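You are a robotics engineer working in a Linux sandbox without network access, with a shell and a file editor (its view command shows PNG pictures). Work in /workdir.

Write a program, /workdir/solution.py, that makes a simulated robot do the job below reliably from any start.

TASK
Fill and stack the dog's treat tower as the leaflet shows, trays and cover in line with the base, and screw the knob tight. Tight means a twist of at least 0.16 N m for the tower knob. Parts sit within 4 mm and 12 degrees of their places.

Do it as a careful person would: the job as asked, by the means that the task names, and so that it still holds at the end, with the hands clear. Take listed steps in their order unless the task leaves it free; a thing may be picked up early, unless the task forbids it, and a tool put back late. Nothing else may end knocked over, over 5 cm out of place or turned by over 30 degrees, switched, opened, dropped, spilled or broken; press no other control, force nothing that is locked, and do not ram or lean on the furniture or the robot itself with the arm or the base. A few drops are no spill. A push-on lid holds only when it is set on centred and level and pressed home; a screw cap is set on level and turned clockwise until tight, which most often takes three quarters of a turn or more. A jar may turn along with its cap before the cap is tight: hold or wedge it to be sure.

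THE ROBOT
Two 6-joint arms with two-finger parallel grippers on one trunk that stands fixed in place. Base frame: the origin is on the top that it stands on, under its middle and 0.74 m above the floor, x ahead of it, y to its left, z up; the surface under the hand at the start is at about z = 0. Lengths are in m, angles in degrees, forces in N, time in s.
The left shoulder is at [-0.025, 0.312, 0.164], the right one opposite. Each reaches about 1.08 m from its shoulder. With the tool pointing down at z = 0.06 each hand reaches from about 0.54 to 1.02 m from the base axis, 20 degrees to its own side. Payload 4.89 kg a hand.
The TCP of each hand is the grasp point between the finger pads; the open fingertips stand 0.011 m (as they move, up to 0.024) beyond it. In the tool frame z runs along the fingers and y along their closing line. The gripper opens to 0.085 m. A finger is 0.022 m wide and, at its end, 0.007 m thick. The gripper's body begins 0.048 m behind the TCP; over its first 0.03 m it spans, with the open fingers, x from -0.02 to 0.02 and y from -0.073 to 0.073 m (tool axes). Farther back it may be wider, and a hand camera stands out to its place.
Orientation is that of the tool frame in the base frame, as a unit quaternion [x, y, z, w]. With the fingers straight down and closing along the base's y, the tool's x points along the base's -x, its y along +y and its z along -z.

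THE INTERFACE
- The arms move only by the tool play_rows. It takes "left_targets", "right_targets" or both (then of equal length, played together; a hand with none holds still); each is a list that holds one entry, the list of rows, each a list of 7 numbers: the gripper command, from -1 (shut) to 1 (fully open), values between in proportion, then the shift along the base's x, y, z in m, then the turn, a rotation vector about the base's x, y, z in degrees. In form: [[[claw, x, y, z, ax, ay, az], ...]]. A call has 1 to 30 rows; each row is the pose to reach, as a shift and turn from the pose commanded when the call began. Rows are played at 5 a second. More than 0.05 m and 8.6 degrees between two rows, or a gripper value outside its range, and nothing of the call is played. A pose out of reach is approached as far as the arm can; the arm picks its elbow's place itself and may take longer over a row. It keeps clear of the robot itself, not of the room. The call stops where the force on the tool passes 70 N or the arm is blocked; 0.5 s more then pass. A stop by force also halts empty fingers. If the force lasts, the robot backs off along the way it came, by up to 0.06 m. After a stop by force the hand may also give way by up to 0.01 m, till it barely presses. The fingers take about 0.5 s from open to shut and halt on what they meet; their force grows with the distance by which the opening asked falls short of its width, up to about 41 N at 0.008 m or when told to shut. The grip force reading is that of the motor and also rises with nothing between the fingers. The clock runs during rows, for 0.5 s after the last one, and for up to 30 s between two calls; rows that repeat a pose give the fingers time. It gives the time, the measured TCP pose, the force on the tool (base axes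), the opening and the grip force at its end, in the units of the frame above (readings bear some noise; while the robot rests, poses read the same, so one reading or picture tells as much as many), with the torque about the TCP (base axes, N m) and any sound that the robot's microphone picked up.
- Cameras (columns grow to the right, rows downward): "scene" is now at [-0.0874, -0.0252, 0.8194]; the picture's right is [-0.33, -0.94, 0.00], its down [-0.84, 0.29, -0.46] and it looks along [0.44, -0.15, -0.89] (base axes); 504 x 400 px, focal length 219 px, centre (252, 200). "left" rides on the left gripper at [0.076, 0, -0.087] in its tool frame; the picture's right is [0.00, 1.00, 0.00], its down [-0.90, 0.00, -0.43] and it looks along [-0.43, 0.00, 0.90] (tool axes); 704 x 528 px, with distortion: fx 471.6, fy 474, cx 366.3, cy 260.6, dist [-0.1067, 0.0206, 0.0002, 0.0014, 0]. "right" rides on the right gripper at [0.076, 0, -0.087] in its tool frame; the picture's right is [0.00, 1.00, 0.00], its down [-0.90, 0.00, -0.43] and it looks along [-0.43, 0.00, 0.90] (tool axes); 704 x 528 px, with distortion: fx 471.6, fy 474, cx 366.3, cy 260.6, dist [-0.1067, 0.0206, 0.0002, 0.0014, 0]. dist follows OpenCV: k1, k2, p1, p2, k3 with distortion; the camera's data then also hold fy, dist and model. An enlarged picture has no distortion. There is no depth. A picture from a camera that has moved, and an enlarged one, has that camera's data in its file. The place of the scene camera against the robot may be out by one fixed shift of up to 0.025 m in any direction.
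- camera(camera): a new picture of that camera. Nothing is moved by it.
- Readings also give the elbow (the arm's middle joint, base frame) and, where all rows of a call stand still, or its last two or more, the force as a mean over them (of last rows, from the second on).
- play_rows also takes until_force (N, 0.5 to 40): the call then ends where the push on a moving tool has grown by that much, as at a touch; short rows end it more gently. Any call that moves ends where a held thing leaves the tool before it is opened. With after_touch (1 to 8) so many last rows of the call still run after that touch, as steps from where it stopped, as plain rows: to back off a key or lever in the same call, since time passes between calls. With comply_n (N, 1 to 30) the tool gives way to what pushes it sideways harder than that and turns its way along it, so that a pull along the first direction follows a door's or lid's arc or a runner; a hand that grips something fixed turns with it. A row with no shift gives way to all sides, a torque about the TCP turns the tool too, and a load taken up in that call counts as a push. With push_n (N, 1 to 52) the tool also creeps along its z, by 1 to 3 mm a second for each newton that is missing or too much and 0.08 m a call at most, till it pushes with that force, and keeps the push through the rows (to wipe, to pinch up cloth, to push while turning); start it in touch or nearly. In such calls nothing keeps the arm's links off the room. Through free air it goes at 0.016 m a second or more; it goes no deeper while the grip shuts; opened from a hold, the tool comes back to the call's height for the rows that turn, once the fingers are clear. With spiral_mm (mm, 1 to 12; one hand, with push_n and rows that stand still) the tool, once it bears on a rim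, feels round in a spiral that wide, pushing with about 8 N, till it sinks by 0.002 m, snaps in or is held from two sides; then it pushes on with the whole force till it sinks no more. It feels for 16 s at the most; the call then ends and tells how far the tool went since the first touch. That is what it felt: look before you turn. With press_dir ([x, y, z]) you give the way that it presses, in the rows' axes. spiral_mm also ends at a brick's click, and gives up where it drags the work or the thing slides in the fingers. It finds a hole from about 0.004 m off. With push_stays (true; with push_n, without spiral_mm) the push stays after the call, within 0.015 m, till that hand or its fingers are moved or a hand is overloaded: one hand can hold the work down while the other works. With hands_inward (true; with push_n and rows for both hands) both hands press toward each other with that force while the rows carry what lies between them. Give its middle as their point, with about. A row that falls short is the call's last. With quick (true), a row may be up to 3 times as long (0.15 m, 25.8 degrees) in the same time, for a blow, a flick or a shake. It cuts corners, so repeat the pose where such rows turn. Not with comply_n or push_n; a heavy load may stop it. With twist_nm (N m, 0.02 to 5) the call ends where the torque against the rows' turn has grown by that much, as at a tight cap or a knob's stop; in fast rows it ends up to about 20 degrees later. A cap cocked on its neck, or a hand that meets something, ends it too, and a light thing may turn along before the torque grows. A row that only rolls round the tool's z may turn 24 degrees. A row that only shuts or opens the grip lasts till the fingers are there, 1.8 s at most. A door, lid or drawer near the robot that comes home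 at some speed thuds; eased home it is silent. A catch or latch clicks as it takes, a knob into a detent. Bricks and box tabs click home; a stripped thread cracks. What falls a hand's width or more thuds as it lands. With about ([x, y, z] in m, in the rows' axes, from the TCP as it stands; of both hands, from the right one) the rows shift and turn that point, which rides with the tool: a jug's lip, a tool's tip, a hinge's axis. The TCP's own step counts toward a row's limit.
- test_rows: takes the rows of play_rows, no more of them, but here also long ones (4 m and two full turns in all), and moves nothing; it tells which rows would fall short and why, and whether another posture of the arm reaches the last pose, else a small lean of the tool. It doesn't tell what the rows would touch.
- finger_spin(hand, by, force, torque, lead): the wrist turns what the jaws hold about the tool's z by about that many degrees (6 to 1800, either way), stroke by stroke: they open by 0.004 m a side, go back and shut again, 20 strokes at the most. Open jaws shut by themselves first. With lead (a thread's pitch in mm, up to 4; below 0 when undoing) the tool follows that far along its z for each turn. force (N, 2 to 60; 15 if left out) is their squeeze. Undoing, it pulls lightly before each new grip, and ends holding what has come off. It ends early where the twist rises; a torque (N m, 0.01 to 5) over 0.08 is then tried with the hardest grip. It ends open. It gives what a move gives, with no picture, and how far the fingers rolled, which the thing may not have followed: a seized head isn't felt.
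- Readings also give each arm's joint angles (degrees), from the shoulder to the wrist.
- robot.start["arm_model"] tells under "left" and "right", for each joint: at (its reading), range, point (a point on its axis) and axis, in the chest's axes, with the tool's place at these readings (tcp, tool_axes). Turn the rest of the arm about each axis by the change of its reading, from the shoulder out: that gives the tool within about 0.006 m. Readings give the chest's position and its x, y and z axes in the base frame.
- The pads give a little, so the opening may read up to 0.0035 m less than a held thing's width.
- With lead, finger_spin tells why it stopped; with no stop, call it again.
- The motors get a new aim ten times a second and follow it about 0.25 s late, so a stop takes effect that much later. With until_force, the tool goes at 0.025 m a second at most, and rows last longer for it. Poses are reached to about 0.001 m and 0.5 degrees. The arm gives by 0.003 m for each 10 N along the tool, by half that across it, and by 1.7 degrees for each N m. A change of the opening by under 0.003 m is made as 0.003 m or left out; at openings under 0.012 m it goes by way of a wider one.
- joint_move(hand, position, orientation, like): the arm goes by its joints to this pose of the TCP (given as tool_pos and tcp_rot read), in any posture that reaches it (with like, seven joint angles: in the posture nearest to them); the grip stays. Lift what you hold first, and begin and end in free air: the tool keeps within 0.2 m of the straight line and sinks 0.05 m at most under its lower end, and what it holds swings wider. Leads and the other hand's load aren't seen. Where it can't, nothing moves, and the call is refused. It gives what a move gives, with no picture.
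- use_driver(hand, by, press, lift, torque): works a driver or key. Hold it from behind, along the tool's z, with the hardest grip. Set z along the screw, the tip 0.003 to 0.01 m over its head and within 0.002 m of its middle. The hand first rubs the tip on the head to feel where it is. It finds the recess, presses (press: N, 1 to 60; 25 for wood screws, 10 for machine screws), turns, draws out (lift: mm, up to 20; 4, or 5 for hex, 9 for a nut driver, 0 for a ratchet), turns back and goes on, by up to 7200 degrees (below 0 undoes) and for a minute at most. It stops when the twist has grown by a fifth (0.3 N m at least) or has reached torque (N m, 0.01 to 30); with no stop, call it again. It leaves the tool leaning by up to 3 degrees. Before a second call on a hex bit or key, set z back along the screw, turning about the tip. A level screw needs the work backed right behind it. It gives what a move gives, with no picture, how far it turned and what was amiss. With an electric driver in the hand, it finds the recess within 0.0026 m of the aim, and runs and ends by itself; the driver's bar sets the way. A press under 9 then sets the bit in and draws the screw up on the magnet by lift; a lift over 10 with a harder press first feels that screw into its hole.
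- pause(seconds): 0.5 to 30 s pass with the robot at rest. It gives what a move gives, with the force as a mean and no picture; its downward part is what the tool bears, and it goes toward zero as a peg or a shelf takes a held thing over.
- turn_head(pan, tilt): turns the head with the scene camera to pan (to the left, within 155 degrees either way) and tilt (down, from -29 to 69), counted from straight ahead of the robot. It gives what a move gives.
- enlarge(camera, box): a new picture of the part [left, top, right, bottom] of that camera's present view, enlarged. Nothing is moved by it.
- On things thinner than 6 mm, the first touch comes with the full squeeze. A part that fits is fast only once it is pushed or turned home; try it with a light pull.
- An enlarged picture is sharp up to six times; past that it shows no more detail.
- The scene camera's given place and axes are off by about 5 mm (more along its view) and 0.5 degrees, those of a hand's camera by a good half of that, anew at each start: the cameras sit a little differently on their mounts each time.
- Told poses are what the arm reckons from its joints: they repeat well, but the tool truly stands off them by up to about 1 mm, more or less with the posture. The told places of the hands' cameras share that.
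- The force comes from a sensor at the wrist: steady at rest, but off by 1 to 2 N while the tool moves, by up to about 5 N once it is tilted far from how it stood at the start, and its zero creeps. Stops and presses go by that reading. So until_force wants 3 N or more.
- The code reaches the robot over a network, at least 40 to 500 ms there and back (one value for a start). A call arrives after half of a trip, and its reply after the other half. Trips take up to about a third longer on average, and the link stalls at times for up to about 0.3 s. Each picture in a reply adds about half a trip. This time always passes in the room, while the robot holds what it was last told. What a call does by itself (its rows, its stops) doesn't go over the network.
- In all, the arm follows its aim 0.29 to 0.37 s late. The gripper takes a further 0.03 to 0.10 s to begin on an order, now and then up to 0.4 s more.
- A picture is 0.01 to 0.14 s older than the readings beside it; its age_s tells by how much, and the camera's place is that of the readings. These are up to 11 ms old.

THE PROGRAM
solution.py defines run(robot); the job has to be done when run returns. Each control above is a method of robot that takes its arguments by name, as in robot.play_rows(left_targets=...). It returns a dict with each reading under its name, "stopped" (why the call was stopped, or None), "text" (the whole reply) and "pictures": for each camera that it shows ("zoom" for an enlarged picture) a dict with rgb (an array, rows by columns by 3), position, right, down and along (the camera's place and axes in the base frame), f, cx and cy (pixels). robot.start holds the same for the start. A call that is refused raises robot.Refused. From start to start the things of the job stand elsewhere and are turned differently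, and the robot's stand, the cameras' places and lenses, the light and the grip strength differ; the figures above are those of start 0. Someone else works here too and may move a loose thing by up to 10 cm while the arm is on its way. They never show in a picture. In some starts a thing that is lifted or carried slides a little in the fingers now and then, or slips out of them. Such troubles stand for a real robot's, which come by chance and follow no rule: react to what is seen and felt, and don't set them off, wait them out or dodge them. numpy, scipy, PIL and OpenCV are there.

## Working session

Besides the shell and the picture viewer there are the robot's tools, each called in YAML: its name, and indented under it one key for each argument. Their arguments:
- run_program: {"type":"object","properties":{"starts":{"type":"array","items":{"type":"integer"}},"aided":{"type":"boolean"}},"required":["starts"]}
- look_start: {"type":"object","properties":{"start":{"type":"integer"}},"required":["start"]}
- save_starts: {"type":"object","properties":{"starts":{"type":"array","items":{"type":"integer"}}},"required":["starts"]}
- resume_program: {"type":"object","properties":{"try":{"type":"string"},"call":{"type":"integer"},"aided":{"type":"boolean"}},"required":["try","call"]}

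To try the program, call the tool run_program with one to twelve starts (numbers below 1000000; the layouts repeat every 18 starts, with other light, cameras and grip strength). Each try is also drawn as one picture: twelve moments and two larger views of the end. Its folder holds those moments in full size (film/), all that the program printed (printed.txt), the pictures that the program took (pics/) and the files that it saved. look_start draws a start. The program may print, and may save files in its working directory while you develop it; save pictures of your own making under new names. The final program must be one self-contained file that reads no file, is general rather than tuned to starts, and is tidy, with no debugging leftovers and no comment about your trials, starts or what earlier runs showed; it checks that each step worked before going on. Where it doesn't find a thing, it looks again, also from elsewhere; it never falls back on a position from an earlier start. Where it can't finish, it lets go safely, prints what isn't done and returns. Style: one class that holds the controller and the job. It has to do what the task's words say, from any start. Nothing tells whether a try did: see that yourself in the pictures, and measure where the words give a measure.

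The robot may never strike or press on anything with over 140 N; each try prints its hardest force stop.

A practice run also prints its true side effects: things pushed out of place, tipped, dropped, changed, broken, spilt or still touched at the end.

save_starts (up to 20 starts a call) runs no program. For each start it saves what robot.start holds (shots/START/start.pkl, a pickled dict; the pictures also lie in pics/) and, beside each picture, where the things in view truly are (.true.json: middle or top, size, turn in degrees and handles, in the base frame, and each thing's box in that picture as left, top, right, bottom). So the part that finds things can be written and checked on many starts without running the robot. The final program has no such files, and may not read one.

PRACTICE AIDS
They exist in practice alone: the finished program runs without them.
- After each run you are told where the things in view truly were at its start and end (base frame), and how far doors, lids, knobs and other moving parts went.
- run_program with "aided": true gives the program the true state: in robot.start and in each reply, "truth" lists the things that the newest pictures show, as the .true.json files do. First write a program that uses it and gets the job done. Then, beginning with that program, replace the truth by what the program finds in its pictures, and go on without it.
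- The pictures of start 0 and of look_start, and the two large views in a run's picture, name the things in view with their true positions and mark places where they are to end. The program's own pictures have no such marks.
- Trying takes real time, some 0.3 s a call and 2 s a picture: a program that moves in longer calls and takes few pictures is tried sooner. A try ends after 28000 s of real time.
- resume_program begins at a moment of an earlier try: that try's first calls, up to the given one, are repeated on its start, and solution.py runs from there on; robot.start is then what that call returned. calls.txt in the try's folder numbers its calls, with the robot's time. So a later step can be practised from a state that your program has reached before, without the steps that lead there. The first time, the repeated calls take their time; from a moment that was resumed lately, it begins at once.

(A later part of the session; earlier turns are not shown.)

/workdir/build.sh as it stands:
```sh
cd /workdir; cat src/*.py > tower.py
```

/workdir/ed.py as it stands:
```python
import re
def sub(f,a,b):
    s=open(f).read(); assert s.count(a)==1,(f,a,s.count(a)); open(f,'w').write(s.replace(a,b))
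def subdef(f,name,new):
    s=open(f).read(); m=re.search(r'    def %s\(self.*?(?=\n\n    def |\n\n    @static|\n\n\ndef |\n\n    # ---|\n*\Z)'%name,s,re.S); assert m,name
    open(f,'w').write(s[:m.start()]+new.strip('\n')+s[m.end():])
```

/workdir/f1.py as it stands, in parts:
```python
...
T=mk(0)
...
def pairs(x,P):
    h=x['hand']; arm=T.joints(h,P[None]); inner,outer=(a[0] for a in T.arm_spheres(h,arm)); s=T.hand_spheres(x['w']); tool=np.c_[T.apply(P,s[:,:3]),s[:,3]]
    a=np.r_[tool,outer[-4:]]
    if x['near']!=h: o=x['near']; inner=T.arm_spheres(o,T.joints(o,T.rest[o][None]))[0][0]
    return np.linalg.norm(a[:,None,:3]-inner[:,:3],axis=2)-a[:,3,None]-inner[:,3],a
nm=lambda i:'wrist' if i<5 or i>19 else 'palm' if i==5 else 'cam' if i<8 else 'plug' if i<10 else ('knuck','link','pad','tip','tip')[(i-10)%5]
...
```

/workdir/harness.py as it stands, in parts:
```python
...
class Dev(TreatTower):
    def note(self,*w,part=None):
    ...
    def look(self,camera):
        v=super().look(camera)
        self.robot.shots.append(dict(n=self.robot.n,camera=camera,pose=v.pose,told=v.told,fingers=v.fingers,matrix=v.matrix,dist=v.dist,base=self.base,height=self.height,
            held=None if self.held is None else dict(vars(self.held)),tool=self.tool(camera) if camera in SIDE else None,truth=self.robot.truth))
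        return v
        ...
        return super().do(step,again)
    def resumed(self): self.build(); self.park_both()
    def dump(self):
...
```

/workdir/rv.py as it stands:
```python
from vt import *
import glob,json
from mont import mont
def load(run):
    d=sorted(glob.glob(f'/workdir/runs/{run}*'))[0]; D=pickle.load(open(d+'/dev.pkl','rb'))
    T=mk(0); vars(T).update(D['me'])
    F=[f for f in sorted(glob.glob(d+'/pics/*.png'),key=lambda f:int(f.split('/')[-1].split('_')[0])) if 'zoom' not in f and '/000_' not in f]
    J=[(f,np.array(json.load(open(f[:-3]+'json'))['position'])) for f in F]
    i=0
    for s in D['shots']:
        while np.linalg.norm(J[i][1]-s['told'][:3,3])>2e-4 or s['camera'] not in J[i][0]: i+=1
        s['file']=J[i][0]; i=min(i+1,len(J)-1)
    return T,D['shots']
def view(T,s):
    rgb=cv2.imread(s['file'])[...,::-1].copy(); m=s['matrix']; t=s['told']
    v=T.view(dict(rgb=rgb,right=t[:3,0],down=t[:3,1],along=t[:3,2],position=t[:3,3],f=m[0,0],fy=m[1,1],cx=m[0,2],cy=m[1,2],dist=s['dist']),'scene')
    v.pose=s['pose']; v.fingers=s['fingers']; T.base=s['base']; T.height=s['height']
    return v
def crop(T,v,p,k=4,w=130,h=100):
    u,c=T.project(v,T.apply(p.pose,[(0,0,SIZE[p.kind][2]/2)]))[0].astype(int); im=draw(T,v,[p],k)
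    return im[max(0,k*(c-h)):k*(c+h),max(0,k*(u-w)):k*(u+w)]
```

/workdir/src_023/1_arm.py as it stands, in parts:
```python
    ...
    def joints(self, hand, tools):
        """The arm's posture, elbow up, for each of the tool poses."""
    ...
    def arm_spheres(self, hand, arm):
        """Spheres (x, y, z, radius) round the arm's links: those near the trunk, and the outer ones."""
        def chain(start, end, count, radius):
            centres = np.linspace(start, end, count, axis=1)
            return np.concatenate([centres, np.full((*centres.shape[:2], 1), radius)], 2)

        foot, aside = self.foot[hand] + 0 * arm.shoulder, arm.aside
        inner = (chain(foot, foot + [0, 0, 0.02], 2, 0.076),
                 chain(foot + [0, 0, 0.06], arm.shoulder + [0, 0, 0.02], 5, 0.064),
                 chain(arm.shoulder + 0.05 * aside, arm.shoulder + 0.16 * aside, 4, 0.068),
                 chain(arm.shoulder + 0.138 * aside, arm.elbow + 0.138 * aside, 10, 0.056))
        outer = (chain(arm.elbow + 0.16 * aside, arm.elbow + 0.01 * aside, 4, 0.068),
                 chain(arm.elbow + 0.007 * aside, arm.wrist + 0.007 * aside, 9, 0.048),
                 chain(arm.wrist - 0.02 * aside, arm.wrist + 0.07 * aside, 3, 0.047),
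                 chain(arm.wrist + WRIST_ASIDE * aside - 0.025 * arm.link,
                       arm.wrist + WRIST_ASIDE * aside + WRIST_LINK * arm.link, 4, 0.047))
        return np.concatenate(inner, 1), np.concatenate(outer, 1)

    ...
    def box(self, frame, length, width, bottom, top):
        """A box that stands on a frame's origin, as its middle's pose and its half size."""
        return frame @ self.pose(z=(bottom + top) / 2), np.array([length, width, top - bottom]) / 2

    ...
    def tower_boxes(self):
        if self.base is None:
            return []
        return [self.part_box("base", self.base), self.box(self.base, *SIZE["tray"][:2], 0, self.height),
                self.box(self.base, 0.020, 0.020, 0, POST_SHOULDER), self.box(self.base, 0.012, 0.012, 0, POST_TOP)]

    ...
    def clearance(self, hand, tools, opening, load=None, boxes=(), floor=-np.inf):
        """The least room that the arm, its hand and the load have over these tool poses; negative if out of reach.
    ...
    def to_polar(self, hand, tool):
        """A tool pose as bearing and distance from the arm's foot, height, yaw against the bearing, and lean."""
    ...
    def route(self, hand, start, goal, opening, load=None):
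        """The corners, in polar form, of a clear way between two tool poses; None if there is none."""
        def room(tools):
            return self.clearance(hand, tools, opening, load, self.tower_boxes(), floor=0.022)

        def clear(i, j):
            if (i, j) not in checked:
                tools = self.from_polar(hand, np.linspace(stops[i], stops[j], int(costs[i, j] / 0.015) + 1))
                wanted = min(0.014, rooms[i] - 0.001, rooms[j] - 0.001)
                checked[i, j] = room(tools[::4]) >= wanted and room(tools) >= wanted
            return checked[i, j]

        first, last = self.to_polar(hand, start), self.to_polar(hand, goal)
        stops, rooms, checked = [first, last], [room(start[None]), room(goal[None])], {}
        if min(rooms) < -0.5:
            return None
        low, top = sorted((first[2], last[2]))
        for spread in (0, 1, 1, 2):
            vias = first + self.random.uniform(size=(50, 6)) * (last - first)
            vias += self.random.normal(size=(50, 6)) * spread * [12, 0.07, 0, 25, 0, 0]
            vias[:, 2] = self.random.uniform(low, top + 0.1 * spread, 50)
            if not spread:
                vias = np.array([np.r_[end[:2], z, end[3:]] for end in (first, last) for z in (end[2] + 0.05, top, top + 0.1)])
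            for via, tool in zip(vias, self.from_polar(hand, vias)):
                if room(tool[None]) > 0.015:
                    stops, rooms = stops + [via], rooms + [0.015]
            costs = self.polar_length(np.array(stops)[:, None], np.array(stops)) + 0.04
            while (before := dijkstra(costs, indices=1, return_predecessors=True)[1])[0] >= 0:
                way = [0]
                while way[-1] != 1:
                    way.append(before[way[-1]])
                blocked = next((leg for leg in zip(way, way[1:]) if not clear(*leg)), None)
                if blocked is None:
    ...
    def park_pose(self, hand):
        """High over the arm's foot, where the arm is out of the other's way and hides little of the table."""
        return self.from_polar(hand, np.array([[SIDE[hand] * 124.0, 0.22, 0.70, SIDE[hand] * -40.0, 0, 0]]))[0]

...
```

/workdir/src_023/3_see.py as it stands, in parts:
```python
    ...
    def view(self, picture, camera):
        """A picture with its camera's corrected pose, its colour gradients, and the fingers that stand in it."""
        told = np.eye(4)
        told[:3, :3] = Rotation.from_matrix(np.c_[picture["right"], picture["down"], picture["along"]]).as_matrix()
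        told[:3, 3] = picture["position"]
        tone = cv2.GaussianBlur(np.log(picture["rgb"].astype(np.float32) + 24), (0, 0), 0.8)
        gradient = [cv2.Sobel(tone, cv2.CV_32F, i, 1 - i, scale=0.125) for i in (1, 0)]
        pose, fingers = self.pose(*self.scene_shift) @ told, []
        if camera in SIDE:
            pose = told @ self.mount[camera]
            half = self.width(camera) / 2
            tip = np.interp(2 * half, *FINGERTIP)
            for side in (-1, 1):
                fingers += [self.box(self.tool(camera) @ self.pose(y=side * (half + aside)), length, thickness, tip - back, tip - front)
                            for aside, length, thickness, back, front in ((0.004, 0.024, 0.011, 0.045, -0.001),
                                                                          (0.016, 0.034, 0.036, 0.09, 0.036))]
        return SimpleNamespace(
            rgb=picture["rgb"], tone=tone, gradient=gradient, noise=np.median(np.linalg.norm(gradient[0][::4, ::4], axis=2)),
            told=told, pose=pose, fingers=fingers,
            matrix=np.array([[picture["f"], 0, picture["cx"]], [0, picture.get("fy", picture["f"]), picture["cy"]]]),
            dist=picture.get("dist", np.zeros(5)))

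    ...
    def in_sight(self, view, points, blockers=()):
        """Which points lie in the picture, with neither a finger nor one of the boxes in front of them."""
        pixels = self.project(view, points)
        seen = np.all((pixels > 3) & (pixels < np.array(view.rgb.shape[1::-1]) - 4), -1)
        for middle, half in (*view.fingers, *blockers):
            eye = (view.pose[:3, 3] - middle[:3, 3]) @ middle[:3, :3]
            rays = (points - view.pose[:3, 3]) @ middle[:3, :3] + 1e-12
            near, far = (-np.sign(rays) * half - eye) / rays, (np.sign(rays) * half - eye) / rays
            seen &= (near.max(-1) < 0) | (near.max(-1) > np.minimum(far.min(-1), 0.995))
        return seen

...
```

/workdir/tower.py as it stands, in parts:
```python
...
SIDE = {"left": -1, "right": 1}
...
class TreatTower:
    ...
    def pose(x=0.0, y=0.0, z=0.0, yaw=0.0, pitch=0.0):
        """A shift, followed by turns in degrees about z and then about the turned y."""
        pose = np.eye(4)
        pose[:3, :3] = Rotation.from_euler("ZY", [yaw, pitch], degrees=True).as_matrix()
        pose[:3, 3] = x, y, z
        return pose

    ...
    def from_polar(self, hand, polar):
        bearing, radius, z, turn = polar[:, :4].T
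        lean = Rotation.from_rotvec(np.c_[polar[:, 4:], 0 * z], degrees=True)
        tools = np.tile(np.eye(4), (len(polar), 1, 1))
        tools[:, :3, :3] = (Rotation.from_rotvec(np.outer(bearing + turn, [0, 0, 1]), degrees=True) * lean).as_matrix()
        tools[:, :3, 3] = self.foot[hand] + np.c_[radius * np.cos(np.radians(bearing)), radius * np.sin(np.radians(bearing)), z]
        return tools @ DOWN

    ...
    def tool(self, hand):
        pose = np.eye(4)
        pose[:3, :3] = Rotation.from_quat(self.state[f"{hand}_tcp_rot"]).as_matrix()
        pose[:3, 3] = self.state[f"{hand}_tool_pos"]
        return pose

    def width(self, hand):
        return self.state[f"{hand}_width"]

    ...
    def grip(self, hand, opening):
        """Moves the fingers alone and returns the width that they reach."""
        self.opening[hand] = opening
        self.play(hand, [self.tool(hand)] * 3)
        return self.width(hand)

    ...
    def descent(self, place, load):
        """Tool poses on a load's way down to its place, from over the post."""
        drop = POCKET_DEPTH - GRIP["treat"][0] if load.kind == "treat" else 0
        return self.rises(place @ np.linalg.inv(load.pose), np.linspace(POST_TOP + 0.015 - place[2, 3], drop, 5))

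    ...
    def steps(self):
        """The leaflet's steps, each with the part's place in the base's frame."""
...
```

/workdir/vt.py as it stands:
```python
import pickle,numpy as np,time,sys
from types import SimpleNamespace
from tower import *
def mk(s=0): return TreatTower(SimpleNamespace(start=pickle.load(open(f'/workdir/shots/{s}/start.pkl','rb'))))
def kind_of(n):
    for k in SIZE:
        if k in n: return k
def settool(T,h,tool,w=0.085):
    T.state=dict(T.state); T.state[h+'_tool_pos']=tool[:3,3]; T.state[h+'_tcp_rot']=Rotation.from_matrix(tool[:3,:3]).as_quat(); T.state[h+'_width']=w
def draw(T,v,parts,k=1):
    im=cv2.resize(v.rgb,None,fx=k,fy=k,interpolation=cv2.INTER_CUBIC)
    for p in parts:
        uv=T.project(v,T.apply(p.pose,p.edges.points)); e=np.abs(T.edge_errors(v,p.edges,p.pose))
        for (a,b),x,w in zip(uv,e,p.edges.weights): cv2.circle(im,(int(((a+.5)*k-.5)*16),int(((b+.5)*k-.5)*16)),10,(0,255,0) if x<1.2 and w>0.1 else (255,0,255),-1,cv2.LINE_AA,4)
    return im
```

```bash
cd /workdir && cat > f2.py <<'E'
from f1 import *
def gaps(x,P,R=0.076,H=0.1):
    G,a=pairs(x,P); f=T.foot[x['near']]; rad=np.linalg.norm(a[:,:2]-f[:2],axis=1)
    g=np.hypot(np.maximum(rad-R,0),np.maximum(a[:,2]-H,0))-a[:,3]
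    return g,G[:,2:7],G[:,7:11],G[:,11:],a
R=collections.defaultdict(list)
for x,P,why in B:
    g,c,s,u,a=gaps(x,P); m=[g.min()-0.008,c.min(),s.min(),u.min()]; k=int(np.argmin(m)); arr=(g,c,s,u)[k]; i=np.unravel_index(arr.argmin(),arr.shape)[0]
    R[x['hand']==x['near'],why[-5:],('foot','col','sh','up')[k],nm(i)].append((arr.min()*1e3,a[i,2]*1e3))
for k in sorted(R): v=np.array(R[k]); print(k,len(v),np.percentile(v[:,0],[0,25,50,75,100]),np.percentile(v[:,1],[0,50,100]))
print('free')
R=collections.defaultdict(list)
for x in OK:
    g,c,s,u,a=gaps(x,x['tools'][-1]); 
    for k,arr in enumerate((g,c,s,u)):
        i=np.unravel_index(arr.argmin(),arr.shape)[0]; R[x['hand']==x['near'],('foot','col','sh','up')[k],nm(i)].append(arr.min()*1e3)
for k in sorted(R):
    if min(R[k])<35: print(k,len(R[k]),np.sort(R[k])[:6])
# fingertips near the foot: radius vs height at the boundary
v=[]
for x,P,why in B:
    g,c,s,u,a=gaps(x,P); i=g.argmin()
    if 'body' in why and s.min()>0.045 and nm(i)=='tip': v.append((a[i,2]*1e3,np.linalg.norm(a[i,:2]-T.foot[x['near']][:2])*1e3-7,np.degrees(np.arctan2(*(a[i,:2]-T.foot[x['near']][:2])[::-1]))*SIDE[x['near']]))
print(np.array(sorted(v))[::2].T)
E
python f2.py
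```

```text
Counter({(False, None): 288, (True, None): 256, (True, "the arm would meet the robot's body"): 184, (False, "the arm would meet the robot's body"): 124, (False, 'the arm would meet the other arm'): 28})
(False, ' body', 'col', 'cam') 1 [12. 12. 12. 12. 12.] [190. 190. 190.]
(False, ' body', 'foot', 'knuck') 44 [ 1. 12. 18. 24. 67.] [ 78. 110. 128.]
(False, ' body', 'foot', 'link') 45 [ 7. 15. 19. 23. 30.] [ 65.  93. 117.]
(False, ' body', 'foot', 'tip') 34 [16. 22. 27. 28. 30.] [30. 59. 87.]
(False, 'r arm', 'col', 'cam') 6 [ 7. 10. 13. 16. 17.] [140. 144. 172.]
(False, 'r arm', 'col', 'plug') 2 [18. 18. 18. 18. 18.] [151. 152. 153.]
(False, 'r arm', 'col', 'wrist') 1 [12. 12. 12. 12. 12.] [238. 238. 238.]
(False, 'r arm', 'foot', 'cam') 2 [16. 18. 19. 20. 21.] [130. 133. 136.]
(False, 'r arm', 'foot', 'knuck') 4 [10. 17. 20. 21. 24.] [121. 127. 133.]
(False, 'r arm', 'foot', 'link') 10 [14. 17. 20. 24. 29.] [ 86. 106. 122.]
(False, 'r arm', 'foot', 'plug') 3 [13. 14. 15. 16. 16.] [114. 120. 127.]
(True, ' body', 'foot', 'tip') 36 [12. 20. 24. 28. 29.] [26. 63. 86.]
(True, ' body', 'sh', 'cam') 54 [-1.  7.  9. 11. 22.] [140. 174. 201.]
(True, ' body', 'sh', 'knuck') 44 [ 8. 17. 19. 21. 26.] [126. 146. 173.]
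(True, ' body', 'sh', 'link') 1 [21. 21. 21. 21. 21.] [118. 118. 118.]
(True, ' body', 'sh', 'plug') 14 [11. 14. 15. 18. 20.] [128. 163. 182.]
(True, ' body', 'up', 'wrist') 35 [16. 20. 21. 24. 26.] [236. 296. 311.]
free
(False, 'col', 'cam') 82 [5. 7. 7. 8. 9. 9.]
(False, 'col', 'knuck') 97 [10. 13. 13. 13. 15. 15.]
(False, 'col', 'link') 17 [20. 25. 26. 27. 28. 28.]
(False, 'col', 'plug') 51 [11. 14. 15. 15. 15. 16.]
(False, 'col', 'tip') 26 [31. 36. 38. 40. 41. 41.]
(False, 'col', 'wrist') 15 [10. 19. 20. 22. 23. 24.]
(False, 'foot', 'cam') 36 [ 7. 10. 14. 16. 16. 18.]
(False, 'foot', 'knuck') 78 [ 6.  7.  8. 10. 11. 12.]
(False, 'foot', 'link') 67 [ 1.  8. 10. 11. 13. 14.]
(False, 'foot', 'plug') 31 [ 9. 13. 16. 20. 21. 23.]
(False, 'foot', 'tip') 76 [16. 17. 17. 18. 19. 19.]
(False, 'sh', 'cam') 102 [18. 18. 23. 24. 25. 26.]
(False, 'sh', 'knuck') 100 [22. 25. 29. 29. 31. 32.]
(False, 'sh', 'plug') 64 [14. 22. 23. 30. 33. 37.]
(False, 'sh', 'wrist') 21 [14. 30. 32. 35. 36. 49.]
(False, 'up', 'wrist') 40 [16. 33. 43. 46. 50. 66.]
(True, 'col', 'cam') 138 [15. 18. 18. 18. 19. 19.]
(True, 'col', 'link') 40 [29. 34. 38. 39. 40. 43.]
(True, 'col', 'tip') 39 [32. 32. 34. 35. 35. 35.]
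(True, 'foot', 'link') 44 [17. 22. 26. 27. 28. 31.]
(True, 'foot', 'tip') 140 [16. 20. 21. 21. 22. 22.]
(True, 'sh', 'cam') 162 [-5. -4. -4. -3. -2. -2.]
(True, 'sh', 'knuck') 17 [15. 15. 16. 19. 22. 24.]
(True, 'sh', 'plug') 4 [18. 20. 20. 22.]
(True, 'sh', 'wrist') 73 [21. 23. 25. 25. 25. 25.]
(True, 'up', 'cam') 113 [16. 17. 19. 20. 21. 21.]
(True, 'up', 'knuck') 15 [34. 36. 39. 39. 40. 41.]
(True, 'up', 'plug') 1 [35.]
(True, 'up', 'wrist') 124 [16. 18. 18. 18. 18. 18.]
[[ 28.  32.  34.  37.  41.  45.  46.  49.  54.  57.  60.  61.  64.  64.  67.  70.  71.  73.  77.  87.]
 [ 98. 103.  97. 104. 103. 105.  92.  96. 105.  96. 101.  99.  95. 106. 105. 102. 105. 104. 102.  94.]
 [ 58.  49.  32.  66.  41.  63.  25.  15.  54.  15.  36.  33.  27.  51.  49.   6.  52.  45.  -0.  48.]]
```

```bash
cd /workdir && cat > e.py <<'E'
from ed import *
sub('src/1_arm.py','''chain(foot, foot + [0, 0, 0.02], 2, 0.076),
                 chain(foot + [0, 0, 0.06], arm.shoulder + [0, 0, 0.02], 5, 0.064),''','''chain(foot + [0, 0, 0.01], foot + [0, 0, 0.075], 3, 0.08),
                 chain(foot + [0, 0, 0.1], arm.shoulder + [0, 0, 0.02], 4, 0.064),''')
f='src/3_see.py'
sub(f,'''its colour gradients, and the fingers that stand in it."""''','''its colour gradients, and boxes for what of the robot stands in it."""''')
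sub(f,'pose, fingers = self.pose(*self.scene_shift) @ told, []','pose, own = self.pose(*self.scene_shift) @ told, []')
sub(f,'''            half = self.width(camera) / 2
''','''            shoulder = self.pose(*self.foot[camera], self.joints(camera, self.tool(camera)[None]).heading[0])
            own += [self.box(shoulder, 0.12, 0.12, 0, 0.225), self.box(shoulder @ self.pose(y=SIDE[camera] * 0.13), 0.12, 0.15, 0.105, 0.225)]
            half = self.width(camera) / 2
''')
sub(f,'fingers += [self.box','own += [self.box')
sub(f,'fingers=fingers','own=own')
sub(f,'*view.fingers','*view.own')
sub(f,'neither a finger nor','neither the robot nor')
E
python e.py; sed -i 's/v\.fingers/v.own/' harness.py rv.py; ./build.sh; cat > r2.py <<'E'
from rv import *
import sys
T,S=load('025_start18'); s=[s for s in S if s['n']==238][0]; view(T,s); T.held=SimpleNamespace(**s['held'])
for h in SIDE: T.rest[h]=T.park_pose(h)
place=T.base@T.steps()[6].place
for turn in (0,180):
  over=T.descent(place@T.pose(yaw=turn),T.held)[0]; R=[]
  for x,y in product(np.arange(-0.15,0.16,0.075),repeat=2):
    g=T.pose(x,y,0.01)@over
    if T.clearance('right',g[None],0.058,T.held,T.tower_boxes())<0.012: continue
    t=time.time(); w=T.route('right',s['tool'],g,0.058,T.held); R.append((w and len(w),round(time.time()-t,1)))
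  print(turn,R)
print(T.clearance('right',s['tool'][None],0.058,T.held,T.tower_boxes(),0.022),T.gaps,T.to_polar('right',s['tool']))
E
python r2.py
```

```text
0 [(None, 0.3), (5, 0.2), (None, 0.3), (4, 0.1), (4, 0.1), (4, 0.3), (None, 0.3), (None, 0.3), (4, 0.2), (4, 0.3), (None, 0.4), (3, 0.1), (3, 0.1), (3, 0.1), (4, 0.1), (4, 0.2), (None, 0.4), (3, 0.2), (4, 0.2), (4, 0.2), (4, 0.3)]
180 [(None, 0.3), (None, 0.4), (None, 0.4), (None, 0.4), (None, 0.4)]
0.013762316452680666 [0.5025609  0.01376232 0.09696586 0.02302477 0.51733548 0.21665474
 0.330407   0.33362256 0.30822071 0.25494577 0.3371962  0.11059914
 0.1419916  0.21760663 0.22324939] [-44.37699352   0.17558499   0.0686     -52.54337293   0.28439547
  47.84120817]
```

```bash
cd /workdir && cat > e.py <<'E'
from ed import *
f='src/1_arm.py'
sub(f,'''        low, top = sorted((first[2], last[2]))
        for spread in (0, 1, 1, 2):
            vias = first + self.random.uniform(size=(50, 6)) * (last - first)
            vias += self.random.normal(size=(50, 6)) * spread * [12, 0.07, 0, 25, 0, 0]
            vias[:, 2] = self.random.uniform(low, top + 0.1 * spread, 50)
            if not spread:
                vias = np.array([np.r_[end[:2], z, end[3:]] for end in (first, last) for z in (end[2] + 0.05, top, top + 0.1)])
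''','''        low, top = sorted((first[2], last[2]))
        for spread in (0, 1, 0.5, 1, 2, 1):
            vias = np.array([np.r_[end[0], end[1] + out, z, end[3:]] for end in (first, last)
                             for out in (0, -0.08, 0.08) for z in (end[2] + 0.01, end[2] + 0.05, top, top + 0.1)])
            if spread:
                vias = first + self.random.uniform(-0.3, 1.3, (60, 6)).clip(0, 1) * (last - first)
                vias += self.random.normal(size=(60, 6)) * spread * [12, 0.07, 0, 25, 0, 0]
                vias[:, 2] = self.random.uniform(low, top + 0.1 * spread, 60)
''')
E
python e.py; ./build.sh; python r2.py; cat r1.py | head -30
```

```text
0 [(5, 0.2), (4, 0.2), (3, 0.5), (None, 0.6), (5, 0.6), (5, 0.5), (None, 0.6), (4, 0.2), (4, 0.3), (4, 0.3), (4, 0.3), (3, 0.2), (3, 0.2), (3, 0.1), (None, 0.8), (4, 0.1), (3, 0.3), (3, 0.2), (3, 0.4), (4, 0.2), (4, 0.3)]
180 [(5, 0.3), (None, 0.6), (None, 0.7), (None, 0.8), (3, 0.6)]
0.013762316452680666 [0.5025609  0.01376232 0.09696586 0.02302477 0.51733548 0.21665474
 0.330407   0.33362256 0.30822071 0.25494577 0.3371962  0.11059914
 0.1419916  0.21760663 0.22324939] [-44.37699352   0.17558499   0.0686     -52.54337293   0.28439547
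  47.84120817]
from vt import *
from truth import truth
import sys
for s in map(int,sys.argv[1:]):
    T=mk(s); TR=truth(s); T.state=T.robot.start
    start={h:T.tool(h) for h in SIDE}
    for t in TR:
        k=kind_of(t['name']); P=T.pose(*t['centre'][:2],0,t['yaw'])
        if k=='base': B=P
        elif k=='leaflet': T.leaflet=P@T.pose(y=-0.075)
    out=[]; t0=time.time(); n=0; legs=0; worst=0
    for h in SIDE: T.rest[h]=T.raised(start[h],max(0.45-start[h][2,3],0))
    for h in ('right','left'):
        if T.route(h,T.rest[h],T.park_pose(h),.085) is None: out.append('park '+h)
        T.rest[h]=T.park_pose(h)
    T.base=B
    for h in SIDE:
        facing=T.joints(h,(T.raised(T.base,0.2)@DOWN)[None]).heading[0]; k=0
        stands=((0.0,0,0.22),(0.0,25,0.21),(-0.09,-10,0.12))
        for index,yaw in enumerate(np.linspace(-140,140,8)):
            back,lean,height=stands[index%3]
            tool=T.pose(*T.base[:3,3],facing+yaw)@T.pose(x=back,pitch=lean)@T.pose(z=height)@DOWN
            if T.clearance(h,tool[None],.085,boxes=T.tower_boxes())<0.015: continue
            t1=time.time(); w=T.route(h,tool,T.park_pose(h),.085); n+=1; k+=1; worst=max(worst,time.time()-t1)
            if w is None: out.append(f'{h}{index}')
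            else: legs+=len(w)-1
        out.append(k)
    print(s,out,n,legs,'%.1fs worst %.1f'%(time.time()-t0,worst))
```

```bash
cd /workdir && cat >> r2.py <<'E'
np.set_printoptions(precision=0,suppress=True,linewidth=200)
a=T.to_polar('right',s['tool'])
for d in ([0,.08,.01,0,0,0],[0,.08,.05,0,0,0],[0,0,.05,0,0,0],[0,.15,.01,0,0,0],[0,.08,.01,-20,0,0],[0,.08,.01,20,0,0]):
    r=[]
    for k in np.linspace(0,1,6):
        T.clearance('right',T.from_polar('right',(a+k*np.array(d))[None]),0.058,T.held,T.tower_boxes(),0.022); r.append((round(T.gaps.min()*1e3),int(T.gaps.argmin())))
    print(d,r)
print(T.to_polar('right',over)*[1,1e3,1e3,1,1,1],T.to_polar('right',T.descent(place,T.held)[0])*[1,1e3,1e3,1,1,1])
E
python r2.py | tail -7
```

```text
[0, 0.08, 0.01, 0, 0, 0] [(14, 1), (13, 1), (11, 1), (8, 1), (8, 1), (8, 1)]
[0, 0.08, 0.05, 0, 0, 0] [(14, 1), (5, 1), (-5, 1), (-16, 1), (-24, 1), (-29, 1)]
[0, 0, 0.05, 0, 0, 0] [(14, 1), (4, 1), (-6, 1), (-16, 1), (-26, 1), (-36, 1)]
[0, 0.15, 0.01, 0, 0, 0] [(14, 1), (13, 1), (11, 1), (15, 1), (30, 1), (33, 3)]
[0, 0.08, 0.01, -20, 0, 0] [(14, 1), (13, 1), (10, 1), (12, 1), (19, 1), (31, 1)]
[0, 0.08, 0.01, 20, 0, 0] [(14, 1), (12, 1), (10, 1), (8, 1), (7, 1), (10, 1)]
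[  66.  264.  191. -208.    0.   48.] [ 55. 433. 191. -17.   0.  48.]
```

```bash
cd /workdir && cat > e.py <<'E'
from ed import *
f='src/1_arm.py'
sub(f,'''                tools = self.from_polar(hand, np.linspace(stops[i], stops[j], int(costs[i, j] / 0.015) + 1))
                wanted = min(0.014, rooms[i] - 0.001, rooms[j] - 0.001)
                checked[i, j] = room(tools[::4]) >= wanted and room(tools) >= wanted
            return checked[i, j]
''','''                checked[i, j] = room(self.from_polar(hand, np.linspace(stops[i], stops[j], int(costs[i, j] / 0.015) + 1)))
            return checked[i, j] >= min(wanted, rooms[i] - 0.001, rooms[j] - 0.001)
''')
sub(f,'for spread in (0, 1, 0.5, 1, 2, 1):','for spread, wanted in ((0, 0.014), (1, 0.014), (1, 0.014), (0.5, 0.008), (1, 0.008), (2, 0.008)):')
E
python e.py; ./build.sh; python r2.py | head -2; time python r1.py 0 5 9 12
```

```text
0 [(5, 0.4), (4, 0.4), (3, 0.4), (4, 0.5), (4, 0.7), (4, 0.7), (3, 0.4), (4, 0.2), (3, 0.3), (4, 0.3), (4, 0.8), (3, 0.3), (4, 0.3), (4, 0.4), (4, 0.5), (4, 0.6), (3, 0.4), (4, 0.4), (3, 0.3), (3, 0.2), (4, 0.3)]
180 [(4, 1.2), (None, 1.3), (5, 1.0), (4, 0.7), (3, 0.4)]
0 [8, 8] 16 26 2.5s worst 0.4
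5 [8, 8] 16 25 2.4s worst 0.4
9 [8, 8] 16 27 1.8s worst 0.2
12 [6, 8] 14 23 1.9s worst 0.2
real	0m9.132s
user	0m17.048s
sys	0m0.598s
```

```bash
cd /workdir && python - <<'E'
from ed import *
sub('harness.py','''    def resumed(self)''','''    drop_at=None; drops=0
    def carry(self,plan):
        S=int(os.getcwd().split('start')[-1]) if 'start' in os.getcwd() else int(os.environ.get('S',0))
        if not hasattr(self,'dr'): self.dr=np.random.default_rng(S)
        self.drop_at=int(self.dr.integers(8,45)) if 1000<=S<5000 and self.dr.uniform()<0.4 and len(self.todo[0].failed)<2 else None
        return super().carry(plan)
    def play(self,hand,tools,**o):
        if self.drop_at is not None and self.held is not None and not o and self.opening[hand]==0:
            k=self.drop_at; self.drop_at-=len(tools)
            if self.drop_at<0:
                self.drop_at=None
                if k: super().play(hand,tools[:k])
                P=self.tool(hand)@self.held.pose
                self.grip(hand,self.width(hand)+0.005); self.grip(hand,0.0); self.look(hand)
                ts=[(t['name'],t['centre'],t['yaw'],t['tilt']) for t in self.robot.truth if self.held.kind in t['name'] and (self.held.colour in t['name'] or self.held.kind in('knob','washer'))]
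                self.note('DROP',self.held.kind,P[:3,3]*1e3,'rel base',(np.linalg.inv(self.base)@P)[:2,3]*1e3,'h %.3f'%self.height,ts)
                return 'dropped'
        return super().play(hand,tools,**o)
    def resumed(self)''')
E
cp harness.py solution.py
```

```text
(no output)
```

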